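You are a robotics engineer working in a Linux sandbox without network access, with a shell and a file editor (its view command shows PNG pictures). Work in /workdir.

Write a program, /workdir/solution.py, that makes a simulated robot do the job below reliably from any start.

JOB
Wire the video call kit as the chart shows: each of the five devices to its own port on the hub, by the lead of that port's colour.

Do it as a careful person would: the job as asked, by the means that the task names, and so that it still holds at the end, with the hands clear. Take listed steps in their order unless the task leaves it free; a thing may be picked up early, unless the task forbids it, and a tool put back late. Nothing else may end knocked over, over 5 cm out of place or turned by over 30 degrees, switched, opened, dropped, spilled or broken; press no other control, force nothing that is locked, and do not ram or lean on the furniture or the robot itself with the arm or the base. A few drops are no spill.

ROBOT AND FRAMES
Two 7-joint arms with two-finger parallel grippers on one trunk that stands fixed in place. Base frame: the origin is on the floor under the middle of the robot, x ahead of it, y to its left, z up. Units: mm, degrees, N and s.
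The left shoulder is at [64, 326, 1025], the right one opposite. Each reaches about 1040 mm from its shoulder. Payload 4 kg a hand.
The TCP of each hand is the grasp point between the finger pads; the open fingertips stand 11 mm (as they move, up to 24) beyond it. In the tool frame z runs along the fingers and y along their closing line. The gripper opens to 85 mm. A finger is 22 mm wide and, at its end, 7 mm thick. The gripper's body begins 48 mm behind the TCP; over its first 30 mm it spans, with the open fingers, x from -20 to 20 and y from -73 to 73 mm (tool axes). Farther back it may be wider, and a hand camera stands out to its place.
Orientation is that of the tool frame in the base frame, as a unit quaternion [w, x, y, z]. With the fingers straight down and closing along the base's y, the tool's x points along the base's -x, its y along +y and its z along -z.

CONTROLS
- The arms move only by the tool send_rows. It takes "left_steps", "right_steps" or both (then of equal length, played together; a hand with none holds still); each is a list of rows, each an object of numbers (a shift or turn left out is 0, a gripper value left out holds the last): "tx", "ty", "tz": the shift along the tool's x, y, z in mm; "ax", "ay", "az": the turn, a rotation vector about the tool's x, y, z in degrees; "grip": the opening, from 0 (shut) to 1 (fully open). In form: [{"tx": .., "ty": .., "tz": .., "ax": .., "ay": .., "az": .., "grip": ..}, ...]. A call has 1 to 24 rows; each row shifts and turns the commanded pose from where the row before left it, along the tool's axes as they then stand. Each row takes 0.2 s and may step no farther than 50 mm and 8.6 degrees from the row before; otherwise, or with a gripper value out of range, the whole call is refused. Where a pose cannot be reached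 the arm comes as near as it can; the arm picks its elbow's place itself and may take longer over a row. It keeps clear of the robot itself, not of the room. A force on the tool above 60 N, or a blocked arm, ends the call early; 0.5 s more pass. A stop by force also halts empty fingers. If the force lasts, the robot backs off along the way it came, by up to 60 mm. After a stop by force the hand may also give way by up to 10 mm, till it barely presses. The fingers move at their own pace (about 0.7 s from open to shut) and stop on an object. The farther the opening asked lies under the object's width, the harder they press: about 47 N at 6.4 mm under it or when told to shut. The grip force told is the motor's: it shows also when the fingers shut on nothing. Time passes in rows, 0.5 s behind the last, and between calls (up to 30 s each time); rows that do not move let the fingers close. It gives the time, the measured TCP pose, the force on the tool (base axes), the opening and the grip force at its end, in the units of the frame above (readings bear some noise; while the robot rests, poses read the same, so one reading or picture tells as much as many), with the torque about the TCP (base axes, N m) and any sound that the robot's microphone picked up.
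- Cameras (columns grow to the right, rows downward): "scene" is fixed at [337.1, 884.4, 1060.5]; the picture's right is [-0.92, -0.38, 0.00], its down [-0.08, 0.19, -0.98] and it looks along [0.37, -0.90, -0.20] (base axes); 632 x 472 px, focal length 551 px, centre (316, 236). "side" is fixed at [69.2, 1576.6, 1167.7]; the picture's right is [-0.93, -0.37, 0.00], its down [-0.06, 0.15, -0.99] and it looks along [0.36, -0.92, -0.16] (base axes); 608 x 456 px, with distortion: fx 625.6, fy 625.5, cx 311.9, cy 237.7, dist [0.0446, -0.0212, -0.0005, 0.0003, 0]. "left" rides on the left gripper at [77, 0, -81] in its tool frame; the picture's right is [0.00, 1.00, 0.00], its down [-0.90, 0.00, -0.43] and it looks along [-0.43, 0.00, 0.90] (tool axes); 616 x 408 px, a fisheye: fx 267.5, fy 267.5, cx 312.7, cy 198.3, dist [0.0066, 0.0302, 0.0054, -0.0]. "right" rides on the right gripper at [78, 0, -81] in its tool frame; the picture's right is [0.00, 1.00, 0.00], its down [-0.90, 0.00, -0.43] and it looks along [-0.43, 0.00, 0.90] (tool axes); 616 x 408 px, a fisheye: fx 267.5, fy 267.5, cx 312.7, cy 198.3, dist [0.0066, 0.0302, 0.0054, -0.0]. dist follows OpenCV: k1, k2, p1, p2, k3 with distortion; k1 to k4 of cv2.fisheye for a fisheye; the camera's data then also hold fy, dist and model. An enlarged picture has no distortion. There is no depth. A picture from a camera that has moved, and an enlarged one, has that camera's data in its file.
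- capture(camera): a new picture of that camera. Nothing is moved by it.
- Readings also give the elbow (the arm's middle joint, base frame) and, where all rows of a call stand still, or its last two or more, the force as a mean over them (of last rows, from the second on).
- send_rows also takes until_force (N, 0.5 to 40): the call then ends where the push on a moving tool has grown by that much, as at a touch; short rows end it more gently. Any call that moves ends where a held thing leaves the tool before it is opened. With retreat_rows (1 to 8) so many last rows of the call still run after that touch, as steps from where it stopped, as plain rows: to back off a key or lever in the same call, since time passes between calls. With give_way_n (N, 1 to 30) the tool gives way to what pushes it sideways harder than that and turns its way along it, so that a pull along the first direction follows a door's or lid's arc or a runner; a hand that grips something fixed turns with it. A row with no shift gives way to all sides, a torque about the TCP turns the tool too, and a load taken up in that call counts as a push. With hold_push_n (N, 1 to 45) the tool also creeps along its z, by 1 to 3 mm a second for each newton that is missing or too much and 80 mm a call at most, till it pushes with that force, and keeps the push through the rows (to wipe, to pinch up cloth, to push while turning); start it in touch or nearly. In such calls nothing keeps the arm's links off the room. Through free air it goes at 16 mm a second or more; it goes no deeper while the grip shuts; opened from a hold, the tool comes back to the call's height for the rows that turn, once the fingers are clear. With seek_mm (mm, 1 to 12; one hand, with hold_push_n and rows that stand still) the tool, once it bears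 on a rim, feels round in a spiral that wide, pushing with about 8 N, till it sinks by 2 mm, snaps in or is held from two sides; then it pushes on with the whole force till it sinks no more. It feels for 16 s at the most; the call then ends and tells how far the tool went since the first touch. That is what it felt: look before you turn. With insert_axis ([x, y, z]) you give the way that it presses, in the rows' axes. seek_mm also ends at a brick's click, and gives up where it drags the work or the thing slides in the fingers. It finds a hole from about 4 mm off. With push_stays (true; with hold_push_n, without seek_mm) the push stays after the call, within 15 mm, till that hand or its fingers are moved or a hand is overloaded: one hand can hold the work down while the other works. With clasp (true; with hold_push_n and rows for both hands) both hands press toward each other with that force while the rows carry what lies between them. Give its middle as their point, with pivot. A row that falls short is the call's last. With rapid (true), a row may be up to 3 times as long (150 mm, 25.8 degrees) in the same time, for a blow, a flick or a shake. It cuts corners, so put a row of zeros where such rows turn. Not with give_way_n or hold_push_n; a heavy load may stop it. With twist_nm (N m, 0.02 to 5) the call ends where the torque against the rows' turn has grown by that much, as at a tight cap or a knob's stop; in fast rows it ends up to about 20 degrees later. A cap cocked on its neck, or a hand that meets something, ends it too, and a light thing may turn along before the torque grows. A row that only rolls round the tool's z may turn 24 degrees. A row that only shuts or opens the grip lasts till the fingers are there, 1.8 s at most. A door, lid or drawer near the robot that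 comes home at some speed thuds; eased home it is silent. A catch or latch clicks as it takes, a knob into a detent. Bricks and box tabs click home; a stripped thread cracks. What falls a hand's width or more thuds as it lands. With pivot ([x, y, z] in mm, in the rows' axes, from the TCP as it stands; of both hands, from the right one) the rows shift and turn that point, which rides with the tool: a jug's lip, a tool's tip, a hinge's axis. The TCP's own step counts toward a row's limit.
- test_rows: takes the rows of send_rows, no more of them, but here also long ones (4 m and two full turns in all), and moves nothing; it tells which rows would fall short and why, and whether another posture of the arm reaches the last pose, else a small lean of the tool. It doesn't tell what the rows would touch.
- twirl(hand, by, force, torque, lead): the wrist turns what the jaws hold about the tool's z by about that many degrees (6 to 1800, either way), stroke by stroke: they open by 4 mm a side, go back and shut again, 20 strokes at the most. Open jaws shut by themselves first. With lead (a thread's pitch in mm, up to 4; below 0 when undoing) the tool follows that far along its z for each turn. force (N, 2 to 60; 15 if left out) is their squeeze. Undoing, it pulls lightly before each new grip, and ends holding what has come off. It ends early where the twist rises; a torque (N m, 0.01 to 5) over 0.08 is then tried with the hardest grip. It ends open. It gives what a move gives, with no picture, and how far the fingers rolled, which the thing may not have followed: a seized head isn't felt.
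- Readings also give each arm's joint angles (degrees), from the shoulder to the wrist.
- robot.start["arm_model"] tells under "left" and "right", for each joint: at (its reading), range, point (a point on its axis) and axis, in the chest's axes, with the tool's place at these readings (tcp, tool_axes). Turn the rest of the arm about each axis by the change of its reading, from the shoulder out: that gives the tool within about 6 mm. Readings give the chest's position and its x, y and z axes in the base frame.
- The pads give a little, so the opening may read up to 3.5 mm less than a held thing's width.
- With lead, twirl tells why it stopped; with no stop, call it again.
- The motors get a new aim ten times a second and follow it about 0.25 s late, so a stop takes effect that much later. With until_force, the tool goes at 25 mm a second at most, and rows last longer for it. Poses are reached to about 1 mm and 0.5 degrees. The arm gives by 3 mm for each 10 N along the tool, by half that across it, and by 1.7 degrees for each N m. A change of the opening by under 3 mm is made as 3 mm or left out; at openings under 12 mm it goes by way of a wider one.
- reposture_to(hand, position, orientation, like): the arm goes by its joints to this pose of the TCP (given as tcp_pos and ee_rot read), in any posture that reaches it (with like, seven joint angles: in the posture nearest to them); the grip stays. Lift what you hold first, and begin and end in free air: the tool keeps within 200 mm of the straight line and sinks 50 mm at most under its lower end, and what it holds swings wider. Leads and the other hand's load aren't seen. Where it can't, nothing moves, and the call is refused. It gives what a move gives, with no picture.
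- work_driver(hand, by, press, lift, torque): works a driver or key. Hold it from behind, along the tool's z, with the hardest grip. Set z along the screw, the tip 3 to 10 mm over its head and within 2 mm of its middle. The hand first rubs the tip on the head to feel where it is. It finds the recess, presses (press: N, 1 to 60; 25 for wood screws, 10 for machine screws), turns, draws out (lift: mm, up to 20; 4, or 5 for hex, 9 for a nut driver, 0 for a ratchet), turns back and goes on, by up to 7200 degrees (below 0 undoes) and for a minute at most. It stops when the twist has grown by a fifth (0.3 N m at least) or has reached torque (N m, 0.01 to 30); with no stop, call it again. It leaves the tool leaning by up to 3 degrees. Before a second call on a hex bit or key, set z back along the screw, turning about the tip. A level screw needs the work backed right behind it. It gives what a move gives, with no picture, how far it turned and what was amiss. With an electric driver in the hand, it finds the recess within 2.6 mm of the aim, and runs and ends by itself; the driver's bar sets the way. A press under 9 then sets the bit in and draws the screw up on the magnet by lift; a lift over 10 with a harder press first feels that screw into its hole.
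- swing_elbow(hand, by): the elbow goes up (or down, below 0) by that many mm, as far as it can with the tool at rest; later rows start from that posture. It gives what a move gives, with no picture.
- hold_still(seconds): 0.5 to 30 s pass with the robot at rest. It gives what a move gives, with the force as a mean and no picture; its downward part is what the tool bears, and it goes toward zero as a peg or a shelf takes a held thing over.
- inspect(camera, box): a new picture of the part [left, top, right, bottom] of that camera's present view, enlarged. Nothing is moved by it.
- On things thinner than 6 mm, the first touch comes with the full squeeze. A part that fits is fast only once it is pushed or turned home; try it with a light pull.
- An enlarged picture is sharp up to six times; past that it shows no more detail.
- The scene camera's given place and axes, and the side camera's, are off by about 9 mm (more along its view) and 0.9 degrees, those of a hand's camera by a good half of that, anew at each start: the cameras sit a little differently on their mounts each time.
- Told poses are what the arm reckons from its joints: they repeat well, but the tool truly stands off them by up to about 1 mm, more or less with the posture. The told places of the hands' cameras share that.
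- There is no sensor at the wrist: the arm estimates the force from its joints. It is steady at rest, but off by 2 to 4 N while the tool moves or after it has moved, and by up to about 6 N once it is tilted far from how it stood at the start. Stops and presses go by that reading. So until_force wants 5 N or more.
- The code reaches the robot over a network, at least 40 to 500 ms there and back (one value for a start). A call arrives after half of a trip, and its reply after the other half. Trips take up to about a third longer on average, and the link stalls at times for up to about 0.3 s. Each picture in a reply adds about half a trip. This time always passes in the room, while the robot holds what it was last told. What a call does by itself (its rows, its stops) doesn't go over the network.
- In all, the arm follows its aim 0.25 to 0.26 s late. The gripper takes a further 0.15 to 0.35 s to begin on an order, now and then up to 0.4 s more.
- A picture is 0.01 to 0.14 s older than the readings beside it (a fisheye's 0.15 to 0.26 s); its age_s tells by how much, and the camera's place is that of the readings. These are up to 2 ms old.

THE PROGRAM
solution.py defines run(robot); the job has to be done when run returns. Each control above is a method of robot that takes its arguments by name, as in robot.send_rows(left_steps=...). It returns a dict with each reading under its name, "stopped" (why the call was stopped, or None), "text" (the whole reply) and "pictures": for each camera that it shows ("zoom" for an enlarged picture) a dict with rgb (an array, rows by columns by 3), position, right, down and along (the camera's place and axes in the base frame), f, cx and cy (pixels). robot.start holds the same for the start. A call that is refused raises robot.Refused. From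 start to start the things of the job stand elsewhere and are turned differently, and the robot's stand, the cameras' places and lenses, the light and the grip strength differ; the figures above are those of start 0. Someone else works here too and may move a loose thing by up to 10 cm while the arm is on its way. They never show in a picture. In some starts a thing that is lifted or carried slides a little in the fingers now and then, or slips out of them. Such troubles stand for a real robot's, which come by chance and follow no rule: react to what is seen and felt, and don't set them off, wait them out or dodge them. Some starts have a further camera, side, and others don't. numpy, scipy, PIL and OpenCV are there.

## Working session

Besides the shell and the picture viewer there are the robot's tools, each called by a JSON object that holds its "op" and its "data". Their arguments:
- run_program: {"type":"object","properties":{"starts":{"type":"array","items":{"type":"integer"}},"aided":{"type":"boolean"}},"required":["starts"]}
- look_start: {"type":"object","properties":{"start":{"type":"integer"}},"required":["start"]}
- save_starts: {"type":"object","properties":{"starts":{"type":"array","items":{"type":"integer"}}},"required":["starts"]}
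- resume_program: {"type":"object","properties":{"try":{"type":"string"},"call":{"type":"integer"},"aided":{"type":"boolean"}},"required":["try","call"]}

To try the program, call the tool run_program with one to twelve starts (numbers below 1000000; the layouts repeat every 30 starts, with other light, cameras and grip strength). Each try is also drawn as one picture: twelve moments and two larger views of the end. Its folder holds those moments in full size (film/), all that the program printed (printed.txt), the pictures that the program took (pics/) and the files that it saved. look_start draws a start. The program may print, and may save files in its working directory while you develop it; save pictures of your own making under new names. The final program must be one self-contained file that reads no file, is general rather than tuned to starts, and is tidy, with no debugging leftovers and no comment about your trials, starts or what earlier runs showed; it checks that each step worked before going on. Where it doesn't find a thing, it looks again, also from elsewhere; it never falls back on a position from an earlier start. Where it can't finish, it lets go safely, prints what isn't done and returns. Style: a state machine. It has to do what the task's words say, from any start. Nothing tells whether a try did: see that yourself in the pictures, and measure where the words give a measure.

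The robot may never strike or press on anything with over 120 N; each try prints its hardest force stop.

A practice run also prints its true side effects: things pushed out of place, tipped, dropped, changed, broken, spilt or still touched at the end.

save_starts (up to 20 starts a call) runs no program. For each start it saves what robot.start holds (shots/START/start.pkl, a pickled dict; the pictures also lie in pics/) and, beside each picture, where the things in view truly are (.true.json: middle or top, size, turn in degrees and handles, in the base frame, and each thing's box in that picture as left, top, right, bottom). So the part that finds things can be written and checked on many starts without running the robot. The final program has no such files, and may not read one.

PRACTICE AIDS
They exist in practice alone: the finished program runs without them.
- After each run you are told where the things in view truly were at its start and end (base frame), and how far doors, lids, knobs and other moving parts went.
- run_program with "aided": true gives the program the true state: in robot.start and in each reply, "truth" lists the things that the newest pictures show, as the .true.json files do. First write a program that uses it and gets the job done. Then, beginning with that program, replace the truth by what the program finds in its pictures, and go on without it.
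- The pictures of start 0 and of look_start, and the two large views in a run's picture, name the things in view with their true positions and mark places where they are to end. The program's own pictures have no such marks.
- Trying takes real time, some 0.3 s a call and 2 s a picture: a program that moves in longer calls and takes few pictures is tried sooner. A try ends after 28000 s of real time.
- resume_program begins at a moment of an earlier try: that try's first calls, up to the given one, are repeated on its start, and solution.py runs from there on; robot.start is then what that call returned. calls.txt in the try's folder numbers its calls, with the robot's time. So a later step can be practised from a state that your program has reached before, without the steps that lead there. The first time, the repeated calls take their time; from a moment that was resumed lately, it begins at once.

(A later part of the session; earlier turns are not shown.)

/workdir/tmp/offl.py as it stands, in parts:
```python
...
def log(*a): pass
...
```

{"op": "run_program", "data": {"starts": [386,387,388,389,392,394,395,397,398,399,401,402]}}

```text
start 386: the program ran to its end; ended at 1577 s after 545 calls; force stops 0; side effects: none; picture: runs/023_start386/film.png
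truly, at the start (base frame, mm): blue lead middle [624.0, 218.0, 742.0]; blue plug middle [640.0, 356.0, 745.0], turned -23.0 degrees; blue plug middle [681.0, 340.0, 745.0], turned -23.0 degrees; yellow lead middle [543.0, -225.0, 743.0]; yellow plug middle [545.0, -118.0, 747.0], turned -13.0 degrees; yellow plug middle [588.0, -127.0, 747.0], turned -13.0 degrees; green lead middle [474.0, 93.0, 739.0]; green plug middle [525.0, 201.0, 747.0], turned -36.0 degrees; green plug middle [560.0, 175.0, 747.0], turned -36.0 degrees; red lead middle [492.0, 237.0, 741.0]; red plug middle [541.0, 352.0, 746.0], turned -34.0 degrees; red plug middle [578.0, 328.0, 746.0], turned -34.0 degrees; white lead middle [635.0, -87.0, 742.0]; white plug middle [607.0, 70.0, 746.0], turned 2.0 degrees; white plug middle [651.0, 72.0, 746.0], turned 2.0 degrees
truly, at the end (base frame, mm): blue lead middle [581.0, 354.0, 764.0]; blue plug middle [689.0, 205.0, 782.0], turned -93.0 degrees; blue plug middle [689.0, 499.0, 782.0], turned 92.0 degrees; yellow lead middle [590.0, 306.0, 771.0]; yellow plug middle [692.0, 368.0, 782.0], turned -90.0 degrees; yellow plug middle [691.0, 248.0, 782.0], turned -90.0 degrees; green lead middle [630.0, 32.0, 770.0]; green plug middle [691.0, 159.0, 782.0], turned -89.0 degrees; green plug middle [691.0, -40.0, 782.0], turned -90.0 degrees; red lead middle [603.0, -42.0, 764.0]; red plug middle [692.0, -158.0, 782.0], turned -91.0 degrees; red plug middle [692.0, 71.0, 782.0], turned -89.0 degrees; white lead middle [576.0, -86.0, 758.0]; white plug middle [689.0, -285.0, 781.0], turned -91.0 degrees; white plug middle [689.0, 115.0, 782.0], turned 91.0 degrees

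start 387: the program ran to its end; ended at 1664 s after 581 calls; force stops 0; side effects: none; picture: runs/023_start387/film.png
truly, at the start (base frame, mm): blue lead middle [580.0, 314.0, 742.0]; blue plug middle [643.0, 435.0, 746.0], turned -37.0 degrees; blue plug middle [679.0, 409.0, 745.0], turned -37.0 degrees; yellow lead middle [567.0, -134.0, 743.0]; yellow plug middle [516.0, -40.0, 747.0], turned 16.0 degrees; yellow plug middle [558.0, -28.0, 747.0], turned 16.0 degrees; green lead middle [567.0, 90.0, 743.0]; green plug middle [592.0, 205.0, 747.0], turned -18.0 degrees; green plug middle [634.0, 191.0, 747.0], turned -18.0 degrees; red lead middle [663.0, 523.0, 744.0]; red plug middle [646.0, 638.0, 746.0], turned 2.0 degrees; red plug middle [690.0, 640.0, 746.0], turned 2.0 degrees; white lead middle [623.0, -50.0, 742.0]; white plug middle [615.0, 112.0, 746.0], turned -21.0 degrees; white plug middle [656.0, 96.0, 746.0], turned -21.0 degrees
truly, at the end (base frame, mm): blue lead middle [602.0, 403.0, 761.0]; blue plug middle [688.0, 255.0, 781.0], turned -95.0 degrees; blue plug middle [689.0, 549.0, 782.0], turned -89.0 degrees; yellow lead middle [603.0, 359.0, 766.0]; yellow plug middle [692.0, 298.0, 782.0], turned -90.0 degrees; yellow plug middle [692.0, 417.0, 782.0], turned -89.0 degrees; green lead middle [593.0, 94.0, 762.0]; green plug middle [691.0, 209.0, 782.0], turned -89.0 degrees; green plug middle [691.0, 9.0, 782.0], turned -89.0 degrees; red lead middle [587.0, 10.0, 762.0]; red plug middle [692.0, 122.0, 782.0], turned -90.0 degrees; red plug middle [692.0, -108.0, 782.0], turned -90.0 degrees; white lead middle [616.0, -14.0, 765.0]; white plug middle [690.0, 166.0, 782.0], turned -90.0 degrees;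 white plug middle [689.0, -235.0, 782.0], turned -92.0 degrees

start 388: the program ran to its end; ended at 1408 s after 625 calls; force stops 0; side effects: none; picture: runs/023_start388/film.png
truly, at the start (base frame, mm): blue lead middle [657.0, 214.0, 742.0]; blue plug middle [646.0, 350.0, 745.0], turned -5.0 degrees; blue plug middle [690.0, 347.0, 745.0], turned -5.0 degrees; yellow lead middle [545.0, -228.0, 743.0]; yellow plug middle [529.0, -122.0, 747.0], turned -3.0 degrees; yellow plug middle [573.0, -124.0, 747.0], turned -3.0 degrees; green lead middle [522.0, -11.0, 743.0]; green plug middle [548.0, 105.0, 747.0], turned -23.0 degrees; green plug middle [589.0, 88.0, 747.0], turned -23.0 degrees; red lead middle [545.0, 361.0, 743.0]; red plug middle [585.0, 479.0, 746.0], turned -29.0 degrees; red plug middle [623.0, 458.0, 746.0], turned -29.0 degrees; white lead middle [621.0, -180.0, 742.0]; white plug middle [624.0, -17.0, 746.0], turned -25.0 degrees; white plug middle [664.0, -36.0, 746.0], turned -25.0 degrees
truly, at the end (base frame, mm): blue lead middle [582.0, 308.0, 771.0]; blue plug middle [690.0, 449.0, 782.0], turned -89.0 degrees; blue plug middle [689.0, 154.0, 782.0], turned 88.0 degrees; yellow lead middle [602.0, 259.0, 768.0]; yellow plug middle [691.0, 198.0, 782.0], turned -91.0 degrees; yellow plug middle [692.0, 318.0, 782.0], turned -90.0 degrees; green lead middle [590.0, -5.0, 769.0]; green plug middle [691.0, 109.0, 782.0], turned -88.0 degrees; green plug middle [691.0, -90.0, 782.0], turned -91.0 degrees; red lead middle [583.0, -95.0, 767.0]; red plug middle [692.0, 22.0, 782.0], turned -90.0 degrees; red plug middle [692.0, -208.0, 782.0], turned -90.0 degrees; white lead middle [573.0, -131.0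, 768.0]; white plug middle [689.0, -335.0, 782.0], turned -90.0 degrees; white plug middle [689.0, 65.0, 782.0], turned 93.0 degrees

start 389: the program ran to its end; ended at 1392 s after 651 calls; force stops 0; side effects: none; picture: runs/023_start389/film.png
truly, at the start (base frame, mm): blue lead middle [592.0, 278.0, 742.0]; blue plug middle [636.0, 408.0, 745.0], turned -28.0 degrees; blue plug middle [675.0, 388.0, 745.0], turned -28.0 degrees; yellow lead middle [528.0, -254.0, 743.0]; yellow plug middle [521.0, -147.0, 747.0], turned -9.0 degrees; yellow plug middle [565.0, -154.0, 747.0], turned -9.0 degrees; green lead middle [600.0, -29.0, 743.0]; green plug middle [566.0, 74.0, 747.0], turned 26.0 degrees; green plug middle [606.0, 93.0, 747.0], turned 26.0 degrees; red lead middle [662.0, 394.0, 746.0]; red plug middle [635.0, 509.0, 746.0], turned 14.0 degrees; red plug middle [678.0, 519.0, 746.0], turned 14.0 degrees; white lead middle [671.0, -237.0, 742.0]; white plug middle [636.0, -92.0, 746.0], turned 23.0 degrees; white plug middle [677.0, -75.0, 746.0], turned 23.0 degrees
truly, at the end (base frame, mm): blue lead middle [602.0, 301.0, 763.0]; blue plug middle [689.0, 154.0, 782.0], turned -91.0 degrees; blue plug middle [690.0, 450.0, 782.0], turned -90.0 degrees; yellow lead middle [603.0, 258.0, 763.0]; yellow plug middle [691.0, 198.0, 782.0], turned -91.0 degrees; yellow plug middle [692.0, 317.0, 782.0], turned -90.0 degrees; green lead middle [591.0, 17.0, 763.0]; green plug middle [691.0, 110.0, 782.0], turned -90.0 degrees; green plug middle [691.0, -90.0, 782.0], turned -90.0 degrees; red lead middle [585.0, -87.0, 761.0]; red plug middle [691.0, 22.0, 782.0], turned -90.0 degrees; red plug middle [692.0, -208.0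, 782.0], turned -90.0 degrees; white lead middle [594.0, -139.0, 766.0]; white plug middle [689.0, -335.0, 782.0], turned -90.0 degrees; white plug middle [689.0, 66.0, 782.0], turned 90.0 degrees

start 392: the program ran to its end; ended at 1742 s after 886 calls; force stops 1, the hardest at 60 N; side effects: none; picture: runs/023_start392/film.png
truly, at the start (base frame, mm): blue lead middle [667.0, 171.0, 742.0]; blue plug middle [638.0, 301.0, 745.0], turned 10.0 degrees; blue plug middle [682.0, 309.0, 745.0], turned 10.0 degrees; yellow lead middle [626.0, -281.0, 743.0]; yellow plug middle [588.0, -182.0, 747.0], turned 9.0 degrees; yellow plug middle [631.0, -175.0, 747.0], turned 9.0 degrees; green lead middle [588.0, -14.0, 743.0]; green plug middle [571.0, 102.0, 747.0], turned 4.0 degrees; green plug middle [615.0, 105.0, 747.0], turned 4.0 degrees; red lead middle [546.0, 348.0, 743.0]; red plug middle [584.0, 467.0, 746.0], turned -28.0 degrees; red plug middle [622.0, 446.0, 746.0], turned -28.0 degrees; white lead middle [678.0, -217.0, 773.0]; white plug middle [621.0, -81.0, 746.0], turned 17.0 degrees; white plug middle [663.0, -68.0, 746.0], turned 17.0 degrees
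truly, at the end (base frame, mm): blue lead middle [606.0, 302.0, 760.0]; blue plug middle [689.0, 154.0, 782.0], turned -91.0 degrees; blue plug middle [689.0, 449.0, 782.0], turned -88.0 degrees; yellow lead middle [604.0, 262.0, 763.0]; yellow plug middle [691.0, 198.0, 782.0], turned -91.0 degrees; yellow plug middle [692.0, 318.0, 782.0], turned -90.0 degrees; green lead middle [587.0, 12.0, 766.0]; green plug middle [691.0, 109.0, 782.0], turned -89.0 degrees; green plug middle [691.0, -90.0, 782.0], turned -91.0 degrees; red lead middle [590.0, -94.0, 766.0]; red plug middle [692.0, -208.0, 782.0], turned 92.0 degrees; red plug middle [692.0, 22.0, 782.0], turned -90.0 degrees; white lead middle [611.0, -149.0, 773.0]; white plug middle [689.0, -335.0, 782.0], turned -90.0 degrees; white plug middle [689.0, 65.0, 782.0], turned 91.0 degrees

start 394: the program ran to its end; ended at 2725 s after 1026 calls; force stops 0; side effects: none; picture: runs/023_start394/film.png
truly, at the start (base frame, mm): blue lead middle [598.0, 329.0, 742.0]; blue plug middle [640.0, 460.0, 745.0], turned -27.0 degrees; blue plug middle [679.0, 439.0, 745.0], turned -27.0 degrees; yellow lead middle [595.0, -201.0, 743.0]; yellow plug middle [540.0, -109.0, 747.0], turned 19.0 degrees; yellow plug middle [582.0, -96.0, 747.0], turned 19.0 degrees; green lead middle [563.0, 3.0, 743.0]; green plug middle [528.0, 118.0, 747.0], turned 6.0 degrees; green plug middle [572.0, 123.0, 747.0], turned 6.0 degrees; red lead middle [510.0, 269.0, 742.0]; red plug middle [523.0, 393.0, 746.0], turned -16.0 degrees; red plug middle [565.0, 381.0, 746.0], turned -16.0 degrees; white lead middle [572.0, -151.0, 747.0]; white plug middle [640.0, -13.0, 746.0], turned -30.0 degrees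; white plug middle [678.0, -35.0, 746.0], turned -31.0 degrees
truly, at the end (base frame, mm): blue lead middle [640.0, 386.0, 777.0]; blue plug middle [689.0, 204.0, 783.0], turned -92.0 degrees; blue plug middle [689.0, 500.0, 782.0], turned 90.0 degrees; yellow lead middle [596.0, 302.0, 787.0]; yellow plug middle [692.0, 248.0, 782.0], turned 90.0 degrees; yellow plug middle [691.0, 367.0, 782.0], turned -89.0 degrees; green lead middle [586.0, 60.0, 761.0]; green plug middle [691.0, 159.0, 782.0], turned -89.0 degrees; green plug middle [691.0, -40.0, 782.0], turned -91.0 degrees; red lead middle [645.0, -53.0, 767.0]; red plug middle [692.0, 71.0, 782.0], turned -89.0 degrees; red plug middle [692.0, -158.0, 782.0], turned -90.0 degrees; white lead middle [610.0, -85.0, 769.0]; white plug middle [689.0, 115.0, 782.0], turned -90.0 degrees; white plug middle [689.0, -285.0, 782.0], turned -91.0 degrees

start 395: the program ran to its end; ended at 1154 s after 519 calls; force stops 0; side effects: none; picture: runs/023_start395/film.png
truly, at the start (base frame, mm): blue lead middle [620.0, 220.0, 742.0]; blue plug middle [603.0, 357.0, 745.0], turned -2.0 degrees; blue plug middle [647.0, 355.0, 745.0], turned -2.0 degrees; yellow lead middle [556.0, -243.0, 743.0]; yellow plug middle [544.0, -136.0, 747.0], turned -6.0 degrees; yellow plug middle [588.0, -141.0, 747.0], turned -6.0 degrees; green lead middle [616.0, -24.0, 743.0]; green plug middle [575.0, 89.0, 747.0], turned 9.0 degrees; green plug middle [619.0, 96.0, 747.0], turned 9.0 degrees; red lead middle [577.0, 390.0, 743.0]; red plug middle [607.0, 510.0, 746.0], turned -21.0 degrees; red plug middle [648.0, 494.0, 746.0], turned -21.0 degrees; white lead middle [630.0, -193.0, 743.0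]; white plug middle [620.0, -34.0, 747.0], turned -4.0 degrees; white plug middle [663.0, -36.0, 746.0], turned -4.0 degrees
truly, at the end (base frame, mm): blue lead middle [579.0, 304.0, 759.0]; blue plug middle [689.0, 450.0, 782.0], turned -89.0 degrees; blue plug middle [688.0, 155.0, 781.0], turned -95.0 degrees; yellow lead middle [591.0, 257.0, 765.0]; yellow plug middle [691.0, 318.0, 782.0], turned -90.0 degrees; yellow plug middle [691.0, 198.0, 782.0], turned -90.0 degrees; green lead middle [632.0, 0.0, 770.0]; green plug middle [691.0, 109.0, 782.0], turned -90.0 degrees; green plug middle [691.0, -90.0, 782.0], turned -91.0 degrees; red lead middle [585.0, -89.0, 764.0]; red plug middle [692.0, 22.0, 782.0], turned -90.0 degrees; red plug middle [692.0, -208.0, 782.0], turned -90.0 degrees; white lead middle [575.0, -133.0, 757.0]; white plug middle [689.0, -334.0, 782.0], turned -93.0 degrees; white plug middle [689.0, 65.0, 781.0], turned 91.0 degrees

start 397: the program ran to its end; ended at 1597 s after 594 calls; force stops 0; side effects: none; picture: runs/023_start397/film.png
truly, at the start (base frame, mm): blue lead middle [575.0, 308.0, 742.0]; blue plug middle [624.0, 436.0, 745.0], turned -30.0 degrees; blue plug middle [662.0, 413.0, 745.0], turned -30.0 degrees; yellow lead middle [593.0, -200.0, 743.0]; yellow plug middle [532.0, -112.0, 747.0], turned 23.0 degrees; yellow plug middle [572.0, -95.0, 747.0], turned 23.0 degrees; green lead middle [559.0, -1.0, 743.0]; green plug middle [515.0, 101.0, 747.0], turned 15.0 degrees; green plug middle [558.0, 112.0, 747.0], turned 15.0 degrees; red lead middle [637.0, 403.0, 746.0]; red plug middle [599.0, 520.0, 746.0], turned 7.0 degrees; red plug middle [642.0, 526.0, 746.0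], turned 7.0 degrees; white lead middle [614.0, -30.0, 746.0]; white plug middle [620.0, 128.0, 746.0], turned -12.0 degrees; white plug middle [664.0, 119.0, 746.0], turned -12.0 degrees
truly, at the end (base frame, mm): blue lead middle [604.0, 352.0, 761.0]; blue plug middle [689.0, 204.0, 782.0], turned -91.0 degrees; blue plug middle [690.0, 500.0, 782.0], turned -90.0 degrees; yellow lead middle [591.0, 311.0, 766.0]; yellow plug middle [692.0, 368.0, 782.0], turned -90.0 degrees; yellow plug middle [691.0, 248.0, 782.0], turned -90.0 degrees; green lead middle [590.0, 54.0, 759.0]; green plug middle [691.0, 159.0, 782.0], turned -89.0 degrees; green plug middle [690.0, -40.0, 782.0], turned -90.0 degrees; red lead middle [584.0, -44.0, 765.0]; red plug middle [692.0, -158.0, 782.0], turned 88.0 degrees; red plug middle [692.0, 71.0, 782.0], turned 90.0 degrees; white lead middle [637.0, -43.0, 783.0]; white plug middle [689.0, 115.0, 782.0], turned -87.0 degrees; white plug middle [689.0, -285.0, 782.0], turned 90.0 degrees

start 398: the program ran to its end; ended at 1072 s after 486 calls; force stops 0; side effects: none; picture: runs/023_start398/film.png
truly, at the start (base frame, mm): blue lead middle [616.0, 143.0, 742.0]; blue plug middle [562.0, 272.0, 745.0], turned 1.0 degrees; blue plug middle [606.0, 273.0, 745.0], turned 1.0 degrees; yellow lead middle [563.0, -296.0, 743.0]; yellow plug middle [516.0, -200.0, 747.0], turned 14.0 degrees; yellow plug middle [558.0, -189.0, 747.0], turned 14.0 degrees; green lead middle [546.0, -60.0, 743.0]; green plug middle [564.0, 58.0, 747.0], turned -19.0 degrees; green plug middle [606.0, 43.0, 747.0], turned -19.0 degrees; red lead middle [678.0, 340.0, 748.0]; red plug middle [635.0, 443.0, 746.0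], turned 33.0 degrees; red plug middle [671.0, 467.0, 746.0], turned 33.0 degrees; white lead middle [659.0, -189.0, 742.0]; white plug middle [640.0, -39.0, 746.0], turned 14.0 degrees; white plug middle [682.0, -28.0, 746.0], turned 14.0 degrees
truly, at the end (base frame, mm): blue lead middle [582.0, 246.0, 763.0]; blue plug middle [689.0, 399.0, 783.0], turned -88.0 degrees; blue plug middle [689.0, 104.0, 782.0], turned -91.0 degrees; yellow lead middle [591.0, 207.0, 764.0]; yellow plug middle [691.0, 268.0, 782.0], turned -90.0 degrees; yellow plug middle [691.0, 148.0, 782.0], turned -90.0 degrees; green lead middle [586.0, -40.0, 762.0]; green plug middle [691.0, 60.0, 782.0], turned -90.0 degrees; green plug middle [690.0, -140.0, 782.0], turned -91.0 degrees; red lead middle [584.0, -131.0, 768.0]; red plug middle [690.0, -28.0, 782.0], turned -90.0 degrees; red plug middle [691.0, -258.0, 783.0], turned -91.0 degrees; white lead middle [579.0, -182.0, 759.0]; white plug middle [688.0, -384.0, 781.0], turned -93.0 degrees; white plug middle [689.0, 16.0, 782.0], turned 90.0 degrees

start 399: the program ran to its end; ended at 1084 s after 525 calls; force stops 0; side effects: none; picture: runs/023_start399/film.png
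truly, at the start (base frame, mm): blue lead middle [652.0, 188.0, 742.0]; blue plug middle [643.0, 318.0, 745.0], turned 7.0 degrees; blue plug middle [686.0, 324.0, 745.0], turned 7.0 degrees; yellow lead middle [625.0, -243.0, 743.0]; yellow plug middle [592.0, -141.0, 747.0], turned 6.0 degrees; yellow plug middle [636.0, -136.0, 747.0], turned 6.0 degrees; green lead middle [571.0, -42.0, 743.0]; green plug middle [590.0, 68.0, 747.0], turned -6.0 degrees; green plug middle [634.0, 63.0, 747.0], turned -6.0 degrees; red lead middle [501.0, 320.0, 742.0]; red plug middle [541.0, 439.0, 746.0], turned -29.0 degrees; red plug middle [579.0, 417.0, 746.0], turned -29.0 degrees; white lead middle [650.0, -170.0, 743.0]; white plug middle [614.0, -25.0, 746.0], turned 24.0 degrees; white plug middle [654.0, -7.0, 746.0], turned 24.0 degrees
truly, at the end (base frame, mm): blue lead middle [606.0, 250.0, 761.0]; blue plug middle [689.0, 104.0, 782.0], turned -90.0 degrees; blue plug middle [689.0, 400.0, 782.0], turned -89.0 degrees; yellow lead middle [592.0, 208.0, 762.0]; yellow plug middle [691.0, 268.0, 782.0], turned -90.0 degrees; yellow plug middle [691.0, 148.0, 782.0], turned -90.0 degrees; green lead middle [592.0, -29.0, 763.0]; green plug middle [691.0, 60.0, 782.0], turned -89.0 degrees; green plug middle [691.0, -140.0, 782.0], turned -90.0 degrees; red lead middle [585.0, -143.0, 760.0]; red plug middle [692.0, -28.0, 782.0], turned -90.0 degrees; red plug middle [692.0, -258.0, 782.0], turned -90.0 degrees; white lead middle [576.0, -177.0, 756.0]; white plug middle [689.0, 16.0, 782.0], turned -89.0 degrees; white plug middle [689.0, -385.0, 782.0], turned -91.0 degrees

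start 401: the program ran to its end; ended at 1603 s after 581 calls; force stops 0; side effects: none; picture: runs/023_start401/film.png
truly, at the start (base frame, mm): blue lead middle [625.0, 162.0, 742.0]; blue plug middle [621.0, 303.0, 745.0], turned -24.0 degrees; blue plug middle [661.0, 285.0, 745.0], turned -24.0 degrees; yellow lead middle [531.0, -218.0, 743.0]; yellow plug middle [508.0, -113.0, 747.0], turned 0.0 degrees; yellow plug middle [552.0, -113.0, 747.0], turned 0.0 degrees; green lead middle [591.0, 13.0, 743.0]; green plug middle [552.0, 124.0, 747.0], turned 15.0 degrees; green plug middle [595.0, 135.0, 747.0], turned 15.0 degrees; red lead middle [597.0, 368.0, 743.0]; red plug middle [571.0, 476.0, 746.0], turned 25.0 degrees; red plug middle [611.0, 494.0, 746.0], turned 25.0 degrees; white lead middle [645.0, -126.0, 742.0]; white plug middle [627.0, 32.0, 746.0], turned -2.0 degrees; white plug middle [671.0, 31.0, 746.0], turned -2.0 degrees
truly, at the end (base frame, mm): blue lead middle [604.0, 304.0, 762.0]; blue plug middle [689.0, 154.0, 782.0], turned -91.0 degrees; blue plug middle [689.0, 450.0, 782.0], turned -90.0 degrees; yellow lead middle [591.0, 259.0, 764.0]; yellow plug middle [691.0, 318.0, 782.0], turned -90.0 degrees; yellow plug middle [691.0, 198.0, 782.0], turned -90.0 degrees; green lead middle [603.0, 10.0, 762.0]; green plug middle [691.0, -90.0, 782.0], turned -91.0 degrees; green plug middle [691.0, 110.0, 782.0], turned -90.0 degrees; red lead middle [606.0, -97.0, 764.0]; red plug middle [692.0, -208.0, 782.0], turned -90.0 degrees; red plug middle [692.0, 22.0, 782.0], turned -89.0 degrees; white lead middle [580.0, -129.0, 758.0]; white plug middle [689.0, -334.0, 782.0], turned -93.0 degrees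; white plug middle [689.0, 66.0, 782.0], turned 90.0 degrees

start 402: the program ran to its end; ended at 2766 s after 1001 calls; force stops 1, the hardest at 62 N; side effects: none; picture: runs/023_start402/film.png
truly, at the start (base frame, mm): blue lead middle [639.0, 277.0, 742.0]; blue plug middle [639.0, 417.0, 745.0], turned -18.0 degrees; blue plug middle [681.0, 403.0, 745.0], turned -19.0 degrees; yellow lead middle [535.0, -149.0, 743.0]; yellow plug middle [543.0, -42.0, 747.0], turned -16.0 degrees; yellow plug middle [585.0, -54.0, 747.0], turned -16.0 degrees; green lead middle [572.0, 71.0, 743.0]; green plug middle [556.0, 190.0, 747.0], turned -2.0 degrees; green plug middle [600.0, 188.0, 747.0], turned -5.0 degrees; red lead middle [643.0, 473.0, 743.0]; red plug middle [647.0, 565.0, 746.0], turned 29.0 degrees; red plug middle [685.0, 586.0, 746.0], turned 28.0 degrees; white lead middle [641.0, -53.0, 742.0]; white plug middle [611.0, 103.0, 746.0], turned 2.0 degrees; white plug middle [653.0, 106.0, 746.0], turned 4.0 degrees
truly, at the end (base frame, mm): blue lead middle [591.0, 400.0, 768.0]; blue plug middle [689.0, 254.0, 782.0], turned -91.0 degrees; blue plug middle [690.0, 550.0, 782.0], turned -90.0 degrees; yellow lead middle [592.0, 358.0, 762.0]; yellow plug middle [692.0, 417.0, 782.0], turned -89.0 degrees; yellow plug middle [691.0, 298.0, 782.0], turned -91.0 degrees; green lead middle [597.0, 98.0, 767.0]; green plug middle [691.0, 209.0, 782.0], turned -88.0 degrees; green plug middle [691.0, 10.0, 782.0], turned -91.0 degrees; red lead middle [590.0, 23.0, 763.0]; red plug middle [691.0, 121.0, 782.0], turned -89.0 degrees; red plug middle [692.0, -108.0, 782.0], turned -90.0 degrees; white lead middle [670.0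, -42.0, 794.0]; white plug middle [689.0, -234.0, 782.0], turned 88.0 degrees; white plug middle [689.0, 166.0, 781.0], turned 90.0 degrees
```

```bash
cd /workdir && cp solution.py tmp/solution_023.py && ./py mv.py $(ls runs | grep ^023); grep -hE "over 60|above 60|blocked|60 N" runs/023*/log.txt | sed 's/  */ /g' | cut -c1-330
```

```text
##### 023_start386 144g 255g 397b 
  558 pull l blue cord [544 408] [580 533] [0 1] 63] cord747.8 w1.2 | 657b 
  759 r white [606 71] -> -285 [560 100] g12.9 w21.1 e3/13@37 g6 e2/12@31 SEAT | 1006w 1133r 1299r 1411y 1550y 
##### 023_start387 159g 263g 370b 520b 643y 
  772 pull l yellow cord [540 354] [580 254] [-0 -1] 64] cord742.6 w3.1 | 856y 953w 1078w 
  1187 l red [646 635] -> 122 [580 -113] w11.5 STOPPED lay SHORT | 
  1355 pull r red cord [523 -145] [580 -120] [0 1] 100] cord742.6 w2.9 | 1423r 1550r 
##### 023_start388 131g 
  218 r green [663 75] -> -90  | 
  221 pull l green cord [595 75] [559 -25] [0 -1] 68] cord741.9 w2.9 | 313g 
  414 r white [623 -16] -> -335 [599 25] w21.1 STOPPED lay | 535b 682b 776y 
  935 pull l yellow cord [532 172] [619 322] [-0 1] 61] cord746. w2.9 | 1036y 1130r 1294r 
  1382 r white [640 -77] -> 66 [579 -344] g10.6 c(z10 p-8) BARREDNone | 
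  1390 pull l white cord [529 61] [579 -114] [0 -1] 150] cord750.5 w2.6 | 1493w 1687w 
##### 023_start389 134y 
  269 move l yellow on side [576 315] [560 390] 60 -52] c(z7 p1 side) w14.9 SHORT | 
  355 pull l yellow cord [563 342] [560 367] [-0 1] 40] cord750.1 w2.4 | 
  430 pull l yellow cord [559 315] [560 390] [-0 1] 41] cord751.2 w2.7 | 505y 613r 757r 847b 993b 1090g 1187g 
  1266 pull r white cord [645 -233] [580 -258] [-0 1] 141] cord742.1 w0.8 LOST | 
  1336 r white [598 -271] -> -336 [580 -101] w20.8 SHORT STOPPED lay SHORT | 1505w 1577w 
##### 023_start392 133g 227g 
  311 r white [619 -81] -> -336 [620 24] g22.9 BARRED93.2 | 324r 
  478 r red [548 -26] -> -209  | 521r 640b 769b 
  854 r white [620 -81] -> 66 [559 -344] g19.4 BARRED96.2 | 
  865 r yellow [587 -184] -> 198 [560 258] g15.3 BARRED34.8 | 
  873 pull r white cord [635 -135] [559 -309] [0 1] 56] cordNone | 
  901 r yellow [587 -183] -> 198 [560 258] g15.0 BARRED43.8 | 
  911 pull r yellow cord [594 -222] [579 -247] [0 1] 40] cord742.1 w2.7 | 975y 1118y 
  1216 r white [620 -81] -> 66 [579 -344] g21.5 BARRED87.9 | 
  1224 pull r white cord [641 -165] [580 -240] [0 1] 87] cord742.1 w1.1 | 
  1305 move r white on side [586 -249] [579 -249] 90 -52] c(z8 p1 side) w12.2 | 
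  1352 pull r white cord [624 -265] [579 -264] [0 1] 43] cord777.8 w1.9 | 
  1420 move r white on side [544 -295] [579 -245] 30 52] c(z12 p1 side) w12.2 | 
  1494 move r white on side [570 -234] [579 -259] 30 -52] c(z13 p-2 side) w12.2 | 
  1534 move r white on side [567 -233] [579 -258] 30 52] c(z9 p1 side) w12.2 | 
  1573 pull r white cord [556 -178] [579 -278] [-0 -1] 50] cordNone | 
  1604 move r white on side [564 -227] [579 -252] 30 -52] c(z11 p0 side) w12.2 | 1665w 
  1852 move r white on side [568 -138] [579 -338] -30 -52] c(z15 p1 side) w12.2 | 
  1924 r white [568 -139] -> -336 c(z14 p0 side) | 
  1936 move r white on side [569 -142] [579 -341] -60 52] c(z14 p0 side) w12.2 SHORT SHORT | 2062w 
##### 023_start394 157b 321b 439g 545g 650r 
  763 pull l red cord [549 280] [580 80] [-0 1] 83] cord742.4 w3.2 | 870r 992y 
  1152 pull l yellow cord [549 301] [560 201] [0 -1] 55] cord742.4 w2.8 | 
  1228 l yellow [563 216] -> 247 c(z8 p1 side) | 
  1240 move l yellow on side [561 212] [560 262] -30 -52] c(z10 p-2 side) w14.0 | 
  1319 move l yellow on side [565 337] [560 237] -90 52] g13.0 c(z15 p-8 side) w14.0 SHORT | 
  1405 pull l yellow cord [569 281] [560 256] [0 -1] 44] cord748.1 w2.4 | 
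  1480 pull l yellow cord [559 309] [580 184] [0 -1] 43] cord752.3 w2.4 | 
  1553 l yellow [579 205] -> 247 c(z8 p1 side) | 
  1565 move l yellow on side [577 200] [560 225] -30 -52] c(z10 p0 side) w14.0 | 
  1640 move l yellow on side [541 247] [580 197] -90 52] c(z7 p1 side) w14.0 SHORT SHORT POP SHORT UNWIRED UNWIRED | 
  1788 replug l blue [685 206] -> 203 w16.8 POP e1/9@13 SEAT | 1943y 
  2092 replug l blue [691 204] -> 203 [580 488] w16.8 POP e3/9@10 SEAT | 
  2281 l blue [560 456] -> 500 c(z5 p-11) w11.2 lay SHORT | 2363b 
  2469 pull r white cord [602 -98] [580 -98] [-0 1] 95] cord742.4 w2.4 | 2561w 
  2741 l white [552 102] -> 115 c(z14 p-30) | 
  2787 l white [552 101] -> 115 c(z12 p-31) | 
  2828 l white [552 100] -> 115 c(z14 p-24) | 
  2868 pull r white cord [561 -102] [580 73] [-0 1] 204] cord763.7 w2.4 | 2946w 
##### 023_start395 128g 
  224 l green [577 84] -> 110  | 
  226 pull l green cord [588 36] [620 61] [0 1] 49] cord742.1 w3.2 | 323g 437b 530b 637y 777y 879w 1042w 1133r 1281r 
##### 023_start397 143g 
  246 r green [581 129] -> -40  | 
  250 pull l green cord [527 119] [560 70] [-0 -1] 55] cord742.3 w2.8 | 336g 438y 597y 
  689 l red [598 519] -> 72 [580 -188] c(z1 p1) w11.5 STOPPED lay SHORT | 860b 1014b 1122r 1211r 
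  1314 pull r white cord [620 18] [580 -182] [0 1] 108] cord742.3 w3.1 | 
  1438 r white [562 -192] -> 116 [580 -294] w21.3 e2/2@6 e2/3@7 e2/3@17 e2/10@28 SEAT | 1640w 
##### 023_start398 146g 239g 326b 430b 520y 664y 754w 925w 1025r 1190r 
##### 023_start399 134w 319w 425r 571r 669g 771g 852b 978b 
  1064 move r yellow [592 -143] [560 57] 90 0] w16.0 | 1141y 1248y 
##### 023_start401 140g 
  290 move l green on side [538 60] [560 135] 90 -52] c(z8 p-1 side) w14.0 | 
  387 pull l green cord [571 79] [560 79] [0 1] 41] cord746.3 w1.6 | 467g 581w 
  758 l white [543 28] -> 66 c(z15 p-28) w0.0 | 824w 955r 1125r 1236b 1375b 1473y 1614y 
##### 023_start402 147g 269g 
  395 r white [653 107] -> -235 g20.4 w22.3 e1/15@40 e1/8@43 e0/6@47 e0/4@31 e0/0@19 e1/4@32 lay | 
  853 r white [617 -136] -> -235 w22.3 LOST | 942y 1096y 
  1196 move r white [610 106] [580 -43] 90 0] w20.8 | 
  1293 pull l white cord [614 -96] [580 -46] [-0 -1] 53]  | 
  1294 pull l white cord [603 -79] [580 -54] [-0 -1] 66] cord742.9 w2.8 | 
  1387 r white [599 -38] -> -235 w23.6 | 
  1448 l white [539 15] -> 166 c(z13 p3 side) | 
  1462 r white [600 -33] -> -235 SHORT c(z14 p7 side) | 
  1474 l red [648 563] -> 122 [580 -138] w11.5 SHORT SHORT SHORT e9/9@9 e9/9@8 e9/15@10 SEAT | 1660r 
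  1826 pull l blue cord [624 365] [580 465] [0 1] 56] cord742.9 w2.8 | 1967b 2138b 
  2247 move r white [528 17] [580 -108] 90 0] c(z12 p-3) w22.0 | 
  2343 pull r white cord [565 -56] [580 -131] [0 1] 48] cordNone | 
  2390 pull r white cord [547 -78] [560 -78] [-0 -1] 44] cordNone | 
  2440 move r white [559 -120] [580 -170] 90 0] c(z11 p1 side) | 
  2461 move l white on side [558 -118] [580 -118] 90 -52] SHORT | 
  2468 pull r white cord [552 -64] [580 -114] [-0 -1] 56] cordNone | 
  2519 move r white [559 -121] [580 -171] 90 0] c(z13 p0 side) | 
  2540 move l white on side [559 -120] [580 -170] 90 -52] SHORT | 
  2547 pull l white cord [522 -26] [560 -75] [-0 -1] 93] cord742.9 w2.8 | 
  2652 move r white [559 -117] [580 -167] 90 0] w21.7 LOST | 
  2717 r white [615 -63] -> -235 g17.4 w21.7 e0/0@14 e3/18@35 g6 e0/1@14 e0/1@16 e2/10@21 SEAT | 3090w 
 2039 . jump r [ 557. -300.1 759.4] err [0. 0. 0.] 0.0 F [-3.2 0.6 5.3] w 23.2 t 1639.4 J [-57 93 -83 128 128 60 53] stopped (right hand): the force on the tool passed its limit at 60 N (the readings are from after the stop); the commanded pose is now the measured one 
 1735 . jump l [628. 532.2 835.5] err [0. 0. 0.] 0.0 F [ 0.8 -6. -8.4] w 24.0 t 1623.3 J [ -33 67 -55 53 -125 -91 0] stopped (left hand): the arm was blocked; the commanded pose is now the measured one 
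 1740 . jump l [631.1 519.9 859.3] err [0. 0. 0.] 0.0 F [ 4.9 -5.6 -7.3] w 22.8 t 1624.8 J [ -39 66 -56 51 -138 -88 2] stopped (left hand): the arm was blocked; the commanded pose is now the measured one 
 1747 . jump l [581.2 518.8 801.8] err [0. 0. 0.] 0.0 F [ -3.3 -1. -10.5] w 23.2 t 1626.3 J [ -45 71 -59 58 -139 -86 0] stopped (left hand): the arm was blocked; the commanded pose is now the measured one ['heard: pop']
```

```bash
cd /workdir && cat > dl <<'EOF'
#!/bin/bash
# detailed log: dl run from to
awk -v a=$2 -v b=$3 '$1>=a && $1<=b' runs/$1/log.txt | grep -vE '^ *[0-9]+ +(pic|plug|wide|plan)' | sed -E "s/np.float64//g; s/  */ /g; s/ t [0-9.]+ J/ J/; s/\{'until_force': ([0-9]+)\}/u\1/; s/ hand out of reach, approached as far as the arm can//; s/\(1 is at the shoulder\)//; s/stopped in row ([0-9]+) \([a-z]* hand\): the force on the tool changed by/STOP\1/; s/\.[0-9]([] ])/\1/g; s/\.([] ])/\1/g; s/\[ /[/g; s/ \]/]/g; s/ err \[-?[01] -?[01] -?[01]\] [01]//" | cut -c1-${W:-150}
EOF
chmod +x dl; ./dl 023_start387 1205 1335; echo; ./dl 023_start397 710 835; echo; ./dl 023_start389 1355 1480
```

```text
 1205  rows 1 l [644 629 767] F [0 -0 -2] w 11 J [-43 66 -49 72 -112 -61 -111] 
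 1205 width 11.5
 1206 held red [0.1, -0.4, 0.0, 0.0, -0.0, 0] tip [0 -0 0] score 1.00 w 11.5
 1206 == CARRY
 1232  rows 24 u16 l [606 618 1088] F [1 -2 -3] w 11 J [-76 33 -74 100 -105 -38 -79] 
 1247  rows 15 u16 l [582 629 1295] F [0 -0 -3] w 11 J [-96 55 -117 86 -118 -45 -9] 
 1255  rows 24 l [581 299 1295] F [0 -1 -0] w 11 J [-108 17 -130 107 -111 -28 -62] 
 1265  rows 24 l [580 -33 1294] err [-2 -3 -2] 0 F [2 -2 -1] w 11 J [-103 -18 -147 78 -124 -47 -76] 
 1274  rows 24 l [598 -1 1112] err [-2 -2 -1] 0 F [1 -3 -1] w 11 J [-95 -30 -128 102 -104 -22 -113] 
 1285  rows 24 l [630 118 815] err [-1 -3 -1] 0 F [0 1 -1] w 11 J [-156 -45 -176 86 -175 -35 -25] 
 1287  rows 1 l [633 118 803] err [-2 -3 -1] 0 F [0 0 -0] w 11 J [-156 -46 -176 86 -175 -34 -25] 
 1287 STOPPED None
 1287 == SET_DOWN
 1287 lay (array([579.9, -78.2, 740]), 90, 0)
 1310  rows 24 u14 l [574 -89 838] err [-2 -3 -2] 0 F [0 -0 -1] w 12 J [-132 -66 -167 35 -176 -85 -133] 
 1315  rows 4 u14 l [574 -89 786] err [-2 -3 -2] 0 F [1 0 -1] w 11 J [-132 -69 -167 38 -176 -79 -134] 
 1315 == LET_GO
 1318  rows 10 u6 l [574 -89 779] err [-2 -3 -0] 0 F [0 -0 -0] w 11 J [-132 -69 -167 39 -176 -78 -134] STOP6 as much as was asked; the commanded pose 
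 1320  rows 1 l [574 -90 779] err [-2 -3 -0] 0 F [0 -1 -1] w 11 J [-132 -69 -167 39 -176 -78 -134] 
 1321  rows 1 l [574 -90 780] err [-2 -3 -0] 0 F [0 -1 -1] w 21 J [-132 -69 -167 39 -176 -78 -134] 
 1323  rows 5 l [566 -105 837] err [-3 -3 0] 0 F [0 1 -2] w 21 J [-131 -67 -167 32 -176 -86 -134] 
 1323 == SURVEY
 1324  rows 6 l [555 -127 935] F [-0 -0 -0] w 21 J [-132 -73 -168 1 -176 -112 -133] 
 1324 SHORT ['left: row 4 (row 4: joint 3, 4 at its end ; short by 28 mm and 0 degrees)']
 1331  jump l [663 608 1024] F [0 -0 -0] w 21 J [-36 56 -50 30 -140 -97 13] 
 1334  jump l [591 332 1024] F [0 0 0] w 21 J [-32 42 -65 73 -141 -83 -28] 

 733  rows 24 u16 l [589 502 1087] F [-0 0 -2] w 11 J [-64 28 -79 106 78 54 81] 
 747  rows 15 u16 l [575 514 1294] F [1 1 -2] w 11 J [-96 48 -122 100 74 43 146] 
 755  rows 24 l [575 185 1293] F [1 -0 -0] w 11 J [-89 8 -126 103 74 39 103] 
 764  rows 24 l [574 -143 1292] err [0 2 -1] 0 F [2 -0 -0] w 11 J [-99 -34 -140 57 39 54 113] 
 773  rows 24 l [594 -48 1075] err [-1 2 -0] 0 F [0 0 -1] w 11 J [-99 -34 -134 93 47 25 93] 
 782  rows 22 l [628 77 808] err [-1 4 -1] 0 F [0 0 -1] w 11 J [-147 -48 -166 82 -7 37 161] 
 782 STOPPED None
 782 == SET_DOWN
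 782 lay (array([559.9, -77.9, 740]), 90, 0)
 807  rows 24 u14 l [558 -87 806] err [-0 4 -0] 0 F [-0 0 -1] w 11 J [-128 -72 -142 32 -23 90 56] 
 809  rows 1 u14 l [558 -87 792] err [-0 4 -1] 0 F [-1 -1 -0] w 11 J [-128 -73 -142 33 -24 88 56] 
 809 == LET_GO
 814  rows 10 u6 l [557 -87 767] err [-1 4 3] 0 F [-1 1 4] w 11 J [-127 -74 -142 35 -24 85 56] 
 815  rows 1 l [557 -87 767] err [-1 4 2] 0 F [-1 1 4] w 11 J [-127 -74 -142 35 -24 85 56] 
 817  rows 1 l [557 -87 767] err [-1 4 1] 0 F [-0 -0 -0] w 22 J [-127 -74 -142 34 -24 86 56] 
 820  rows 5 l [556 -102 822] err [-1 5 -0] 0 F [0 0 -2] w 22 J [-129 -73 -141 25 -25 95 54] 
 820 == SURVEY
 821  rows 7 l [554 -117 881] F [-1 -0 -2] w 22 J [-134 -77 -141 1 -26 112 48] 
 821 SHORT ['left: row 3 (row 3: joint 4 at its end ; short by 29 mm and 0 degrees)']
 829  jump l [661 556 1024] F [1 -1 -1] w 22 J [-32 49 -32 40 22 90 -168] 

 1375  rows 24 u16 r [594 -292 1089] F [0 -0 0] w 20 J [-60 39 -85 91 -154 -50 42] 
 1401  rows 24 u16 r [584 -279 1424] F [-1 -0 0] w 21 J [-102 13 -126 77 -148 -46 -18] 
 1405  rows 3 u16 r [582 -277 1466] F [-2 -1 0] w 21 J [-106 9 -130 71 -146 -49 -26] 
 1415  rows 24 r [593 -154 1350] F [-1 0 1] w 20 J [-96 1 -129 89 -124 -40 -60] 
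 1426  rows 24 r [614 -278 1052] F [-0 0 0] w 20 J [-172 -11 -176 107 -176 -22 -8] 
 1429  rows 19 r [615 -286 1019] F [-1 1 0] w 20 J [-172 -15 -175 107 -176 -22 -7] 
 1429 SHORT ['right: row 3 (row 3: joint 3, 5 at its end ; short by 8 mm and 1 degrees)']
 1429 STOPPED None
 1429 == SET_DOWN
 1429 lay (array([600 , -111.2, 740]), 90, 0)
 1435  rows 24 u14 r [598 -274 1033] F [-0 -1 1] w 20 J [-171 -12 -175 107 -176 -26 -4] 
 1435 SHORT ['right: row 5 (row 5: joint 3, 5 at its end ; short by 12 mm and 6 degrees)']
 1435 == LET_GO
 1446  rows 24 u6 r [598 -275 962] F [-1 0 2] w 20 J [-170 -18 -173 114 -176 -13 -4] 
 1455  rows 24 u6 r [598 -276 892] err [-0 -1 2] 0 F [-1 -0 1] w 20 J [-170 -26 -173 119 -163 1 -18] 
 1464  rows 24 u6 r [598 -276 821] err [-0 -2 3] 0 F [-0 0 3] w 20 J [-151 -40 -146 122 -130 20 -58] 
 1472  rows 22 u6 r [598 -277 768] err [0 -3 -0] 0 F [-1 -1 2] w 20 J [-149 -50 -142 122 -138 30 -55] STOP21 as much as was asked; the commanded pose 
 1473  rows 1 r [597 -277 768] err [-0 -3 -1] 0 F [-1 -1 1] w 20 J [-149 -50 -142 122 -138 30 -55] 
 1474  rows 1 r [598 -277 768] err [-0 -2 -0] 0 F [-0 -1 -0] w 30 J [-148 -50 -142 122 -138 30 -55] 
 1476  rows 6 r [563 -277 817] err [-0 -3 -0] 0 F [-0 0 -0] w 30 J [-146 -40 -141 128 -134 26 -55] 
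 1476 == SURVEY
 1477  rows 7 r [511 -276 1039] err [-0 -2 -0] 0 F [-2 -0 -2] w 30 J [-100 -36 -72 117 -62 53 -124] 
```

```bash
cd /workdir && ./dl 023_start392 1985 2045; echo; ./dl 023_start394 1670 1765; echo;  ./dl 023_start388 445 510; echo; ./dl 023_start395 222 227; grep -h refused runs/023*/log.txt | cut -c1-250 | head -5
```

```text
 2015  rows 24 u16 r [562 -341 855] F [-2 2 0] w 12 J [-55 64 -65 140 159 54 -9] 
 2024  rows 5 u16 r [563 -342 789] F [-3 0 1] w 12 J [-53 76 -58 139 169 61 -8] 
 2024 == LET_GO
 2031  rows 14 u6 r [562 -342 764] F [-4 0 2] w 12 J [-53 81 -55 138 173 63 -7] STOP11 as much as was asked; the commanded pose now lies on the row's 
 2032  rows 1 r [562 -342 765] F [-3 0 2] w 12 J [-53 80 -55 138 173 63 -7] 
 2035  rows 1 r [562 -342 766] F [-3 1 4] w 22 J [-53 80 -55 138 173 63 -7] 
 2037  rows 5 r [524 -350 794] F [-2 0 1] w 21 J [-65 107 -87 145 152 80 35] 
 2037 SHORT ['right: row 5 (row 5: joint 4 at its end ; short by 12 mm and 0 degrees)']
 2037 == SURVEY
 2037  rows 8 r [524 -350 795] F [-1 0 1] w 21 J [-65 107 -87 145 152 80 35] 
 2037 SHORT ['right: row 1 (row 1: joint 4 at its end ; short by 29 mm and 0 degrees)']
 2039  jump r [557 -300 759] F [-3 0 5] w 23 J [-57 93 -83 128 128 60 53] stopped (right hand): the force on the tool passed its limit at 60 N (the re
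 2042  jump r [558 -319 1022] F [-1 0 -0] w 23 J [-36 40 -70 80 40 81 148] 
 2045  jump r [664 -42 1022] F [-0 0 0] w 23 J [17 58 -49 26 44 100 143] 

 1670 held yellow [0.7, 1.0, 0.0, -0.0, -0.0, 0] tip [0 1 0] score 1.00 w 14.0
 1670 == CARRY
 1702  rows 19 u16 l [564 203 786] F [-1 -1 -1] w 14 J [-27 72 -52 138 -14 -69 -45] 
 1702 == LET_GO
 1710  rows 14 u6 l [564 203 767] F [-2 -1 -2] w 14 J [-26 75 -50 137 -11 -71 -45] STOP10 as much as was asked; the commanded pose now lies on the row
 1712  rows 1 l [564 203 769] F [-2 -1 -2] w 14 J [-26 75 -50 137 -11 -71 -45] 
 1715  rows 1 l [564 203 770] F [-0 -1 -0] w 23 J [-27 74 -50 137 -11 -70 -45] 
 1716  rows 5 l [526 217 798] F [-1 -0 -2] w 23 J [-29 72 -53 145 -14 -76 -44] 
 1716 SHORT ['left: row 5 (row 5: joint 4 at its end ; short by 11 mm and 0 degrees)']
 1716 == SURVEY
 1717  rows 8 l [525 217 799] F [-0 -1 -2] w 23 J [-34 82 -64 145 -18 -80 -31] 
 1717 SHORT ['left: row 1 (row 1: joint 4 at its end ; short by 29 mm and 0 degrees)']
 1735  jump l [628 532 835] F [0 -6 -8] w 24 J [-33 67 -55 53 -125 -91 0] stopped (left hand): the arm was blocked; the commanded pose is now the meas
 1740  jump l [631 519 859] F [4 -5 -7] w 22 J [-39 66 -56 51 -138 -88 2] stopped (left hand): the arm was blocked; the commanded pose is now the meas
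 1747  jump l [581 518 801] F [-3 -1 -10] w 23 J [-45 71 -59 58 -139 -86 0] stopped (left hand): the arm was blocked; the commanded pose is now the me
 1754  rows 7 l [593 534 1104] F [-1 0 -1] w 23 J [-29 51 -29 20 -164 -118 16] 
 1754 SHORT ['left: row 7 (row 7: joint 6 at its end ; short by 15 mm and 0 degrees)']
 1758  jump l [601 277 1015] F [-1 0 -0] w 23 J [-24 43 -63 71 -139 -83 -34] 
 1763  jump l [636 1 1015] F [-0 0 -0] w 23 J [19 57 -54 32 -133 -98 -44] 

 452  rows 24 u16 r [611 -41 940] F [0 0 -7] w 21 J [-8 47 -60 84 -132 -50 -4] STOP15 as much as was asked; the commanded pose now lies on the row's l
 452 STOPPED STOP15 as much as was asked; the commanded pose now lies on the row's line, as far along as the tool got
 452 == SET_DOWN
 453 lay (array([619.1, -185.4, 739]), 60, 0)
 459  rows 22 u14 r [607 -44 945] F [3 1 -12] w 21 J [-8 47 -60 85 -132 -51 -4] STOP3 as much as was asked; the commanded pose now lies on the row's l
 459 == LET_GO
 474  rows 24 u6 r [608 -42 877] err [0 -0 3] 1 F [-1 1 -0] w 20 J [-6 51 -55 89 -127 -42 -8] 
 488  rows 24 u6 r [610 -42 804] err [2 0 2] 1 F [-1 1 -1] w 20 J [-3 56 -48 92 -120 -34 -15] 
 498  rows 16 u6 r [612 -42 768] err [4 -0 -0] 1 F [-1 0 -0] w 20 J [-1 58 -44 92 -116 -30 -18] STOP15 as much as was asked; the commanded pose now li
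 501  rows 1 r [611 -42 769] err [3 0 -0] 1 F [-0 1 -1] w 20 J [-1 58 -44 93 -116 -30 -18] 
 504  rows 1 r [611 -42 769] err [3 0 -0] 1 F [-0 1 -1] w 30 J [-1 58 -44 93 -116 -30 -18] 
 506  rows 5 r [595 -58 824] err [3 -0 -0] 1 F [-1 1 -3] w 30 J [-6 52 -49 96 -121 -34 -14] 
 506 == SURVEY
 509  rows 7 r [567 -84 1038] err [-0 -2 -1] 1 F [-1 1 -2] w 30 J [-18 37 -70 85 -141 -60 2] 
 510  jump r [597 -323 1028] F [0 0 -0] w 30 J [-30 42 -65 70 -140 -84 -28] 

 222 == CHOOSE
 224 == LOOK
 224 == CHOOSE
 226 == LOOK
```

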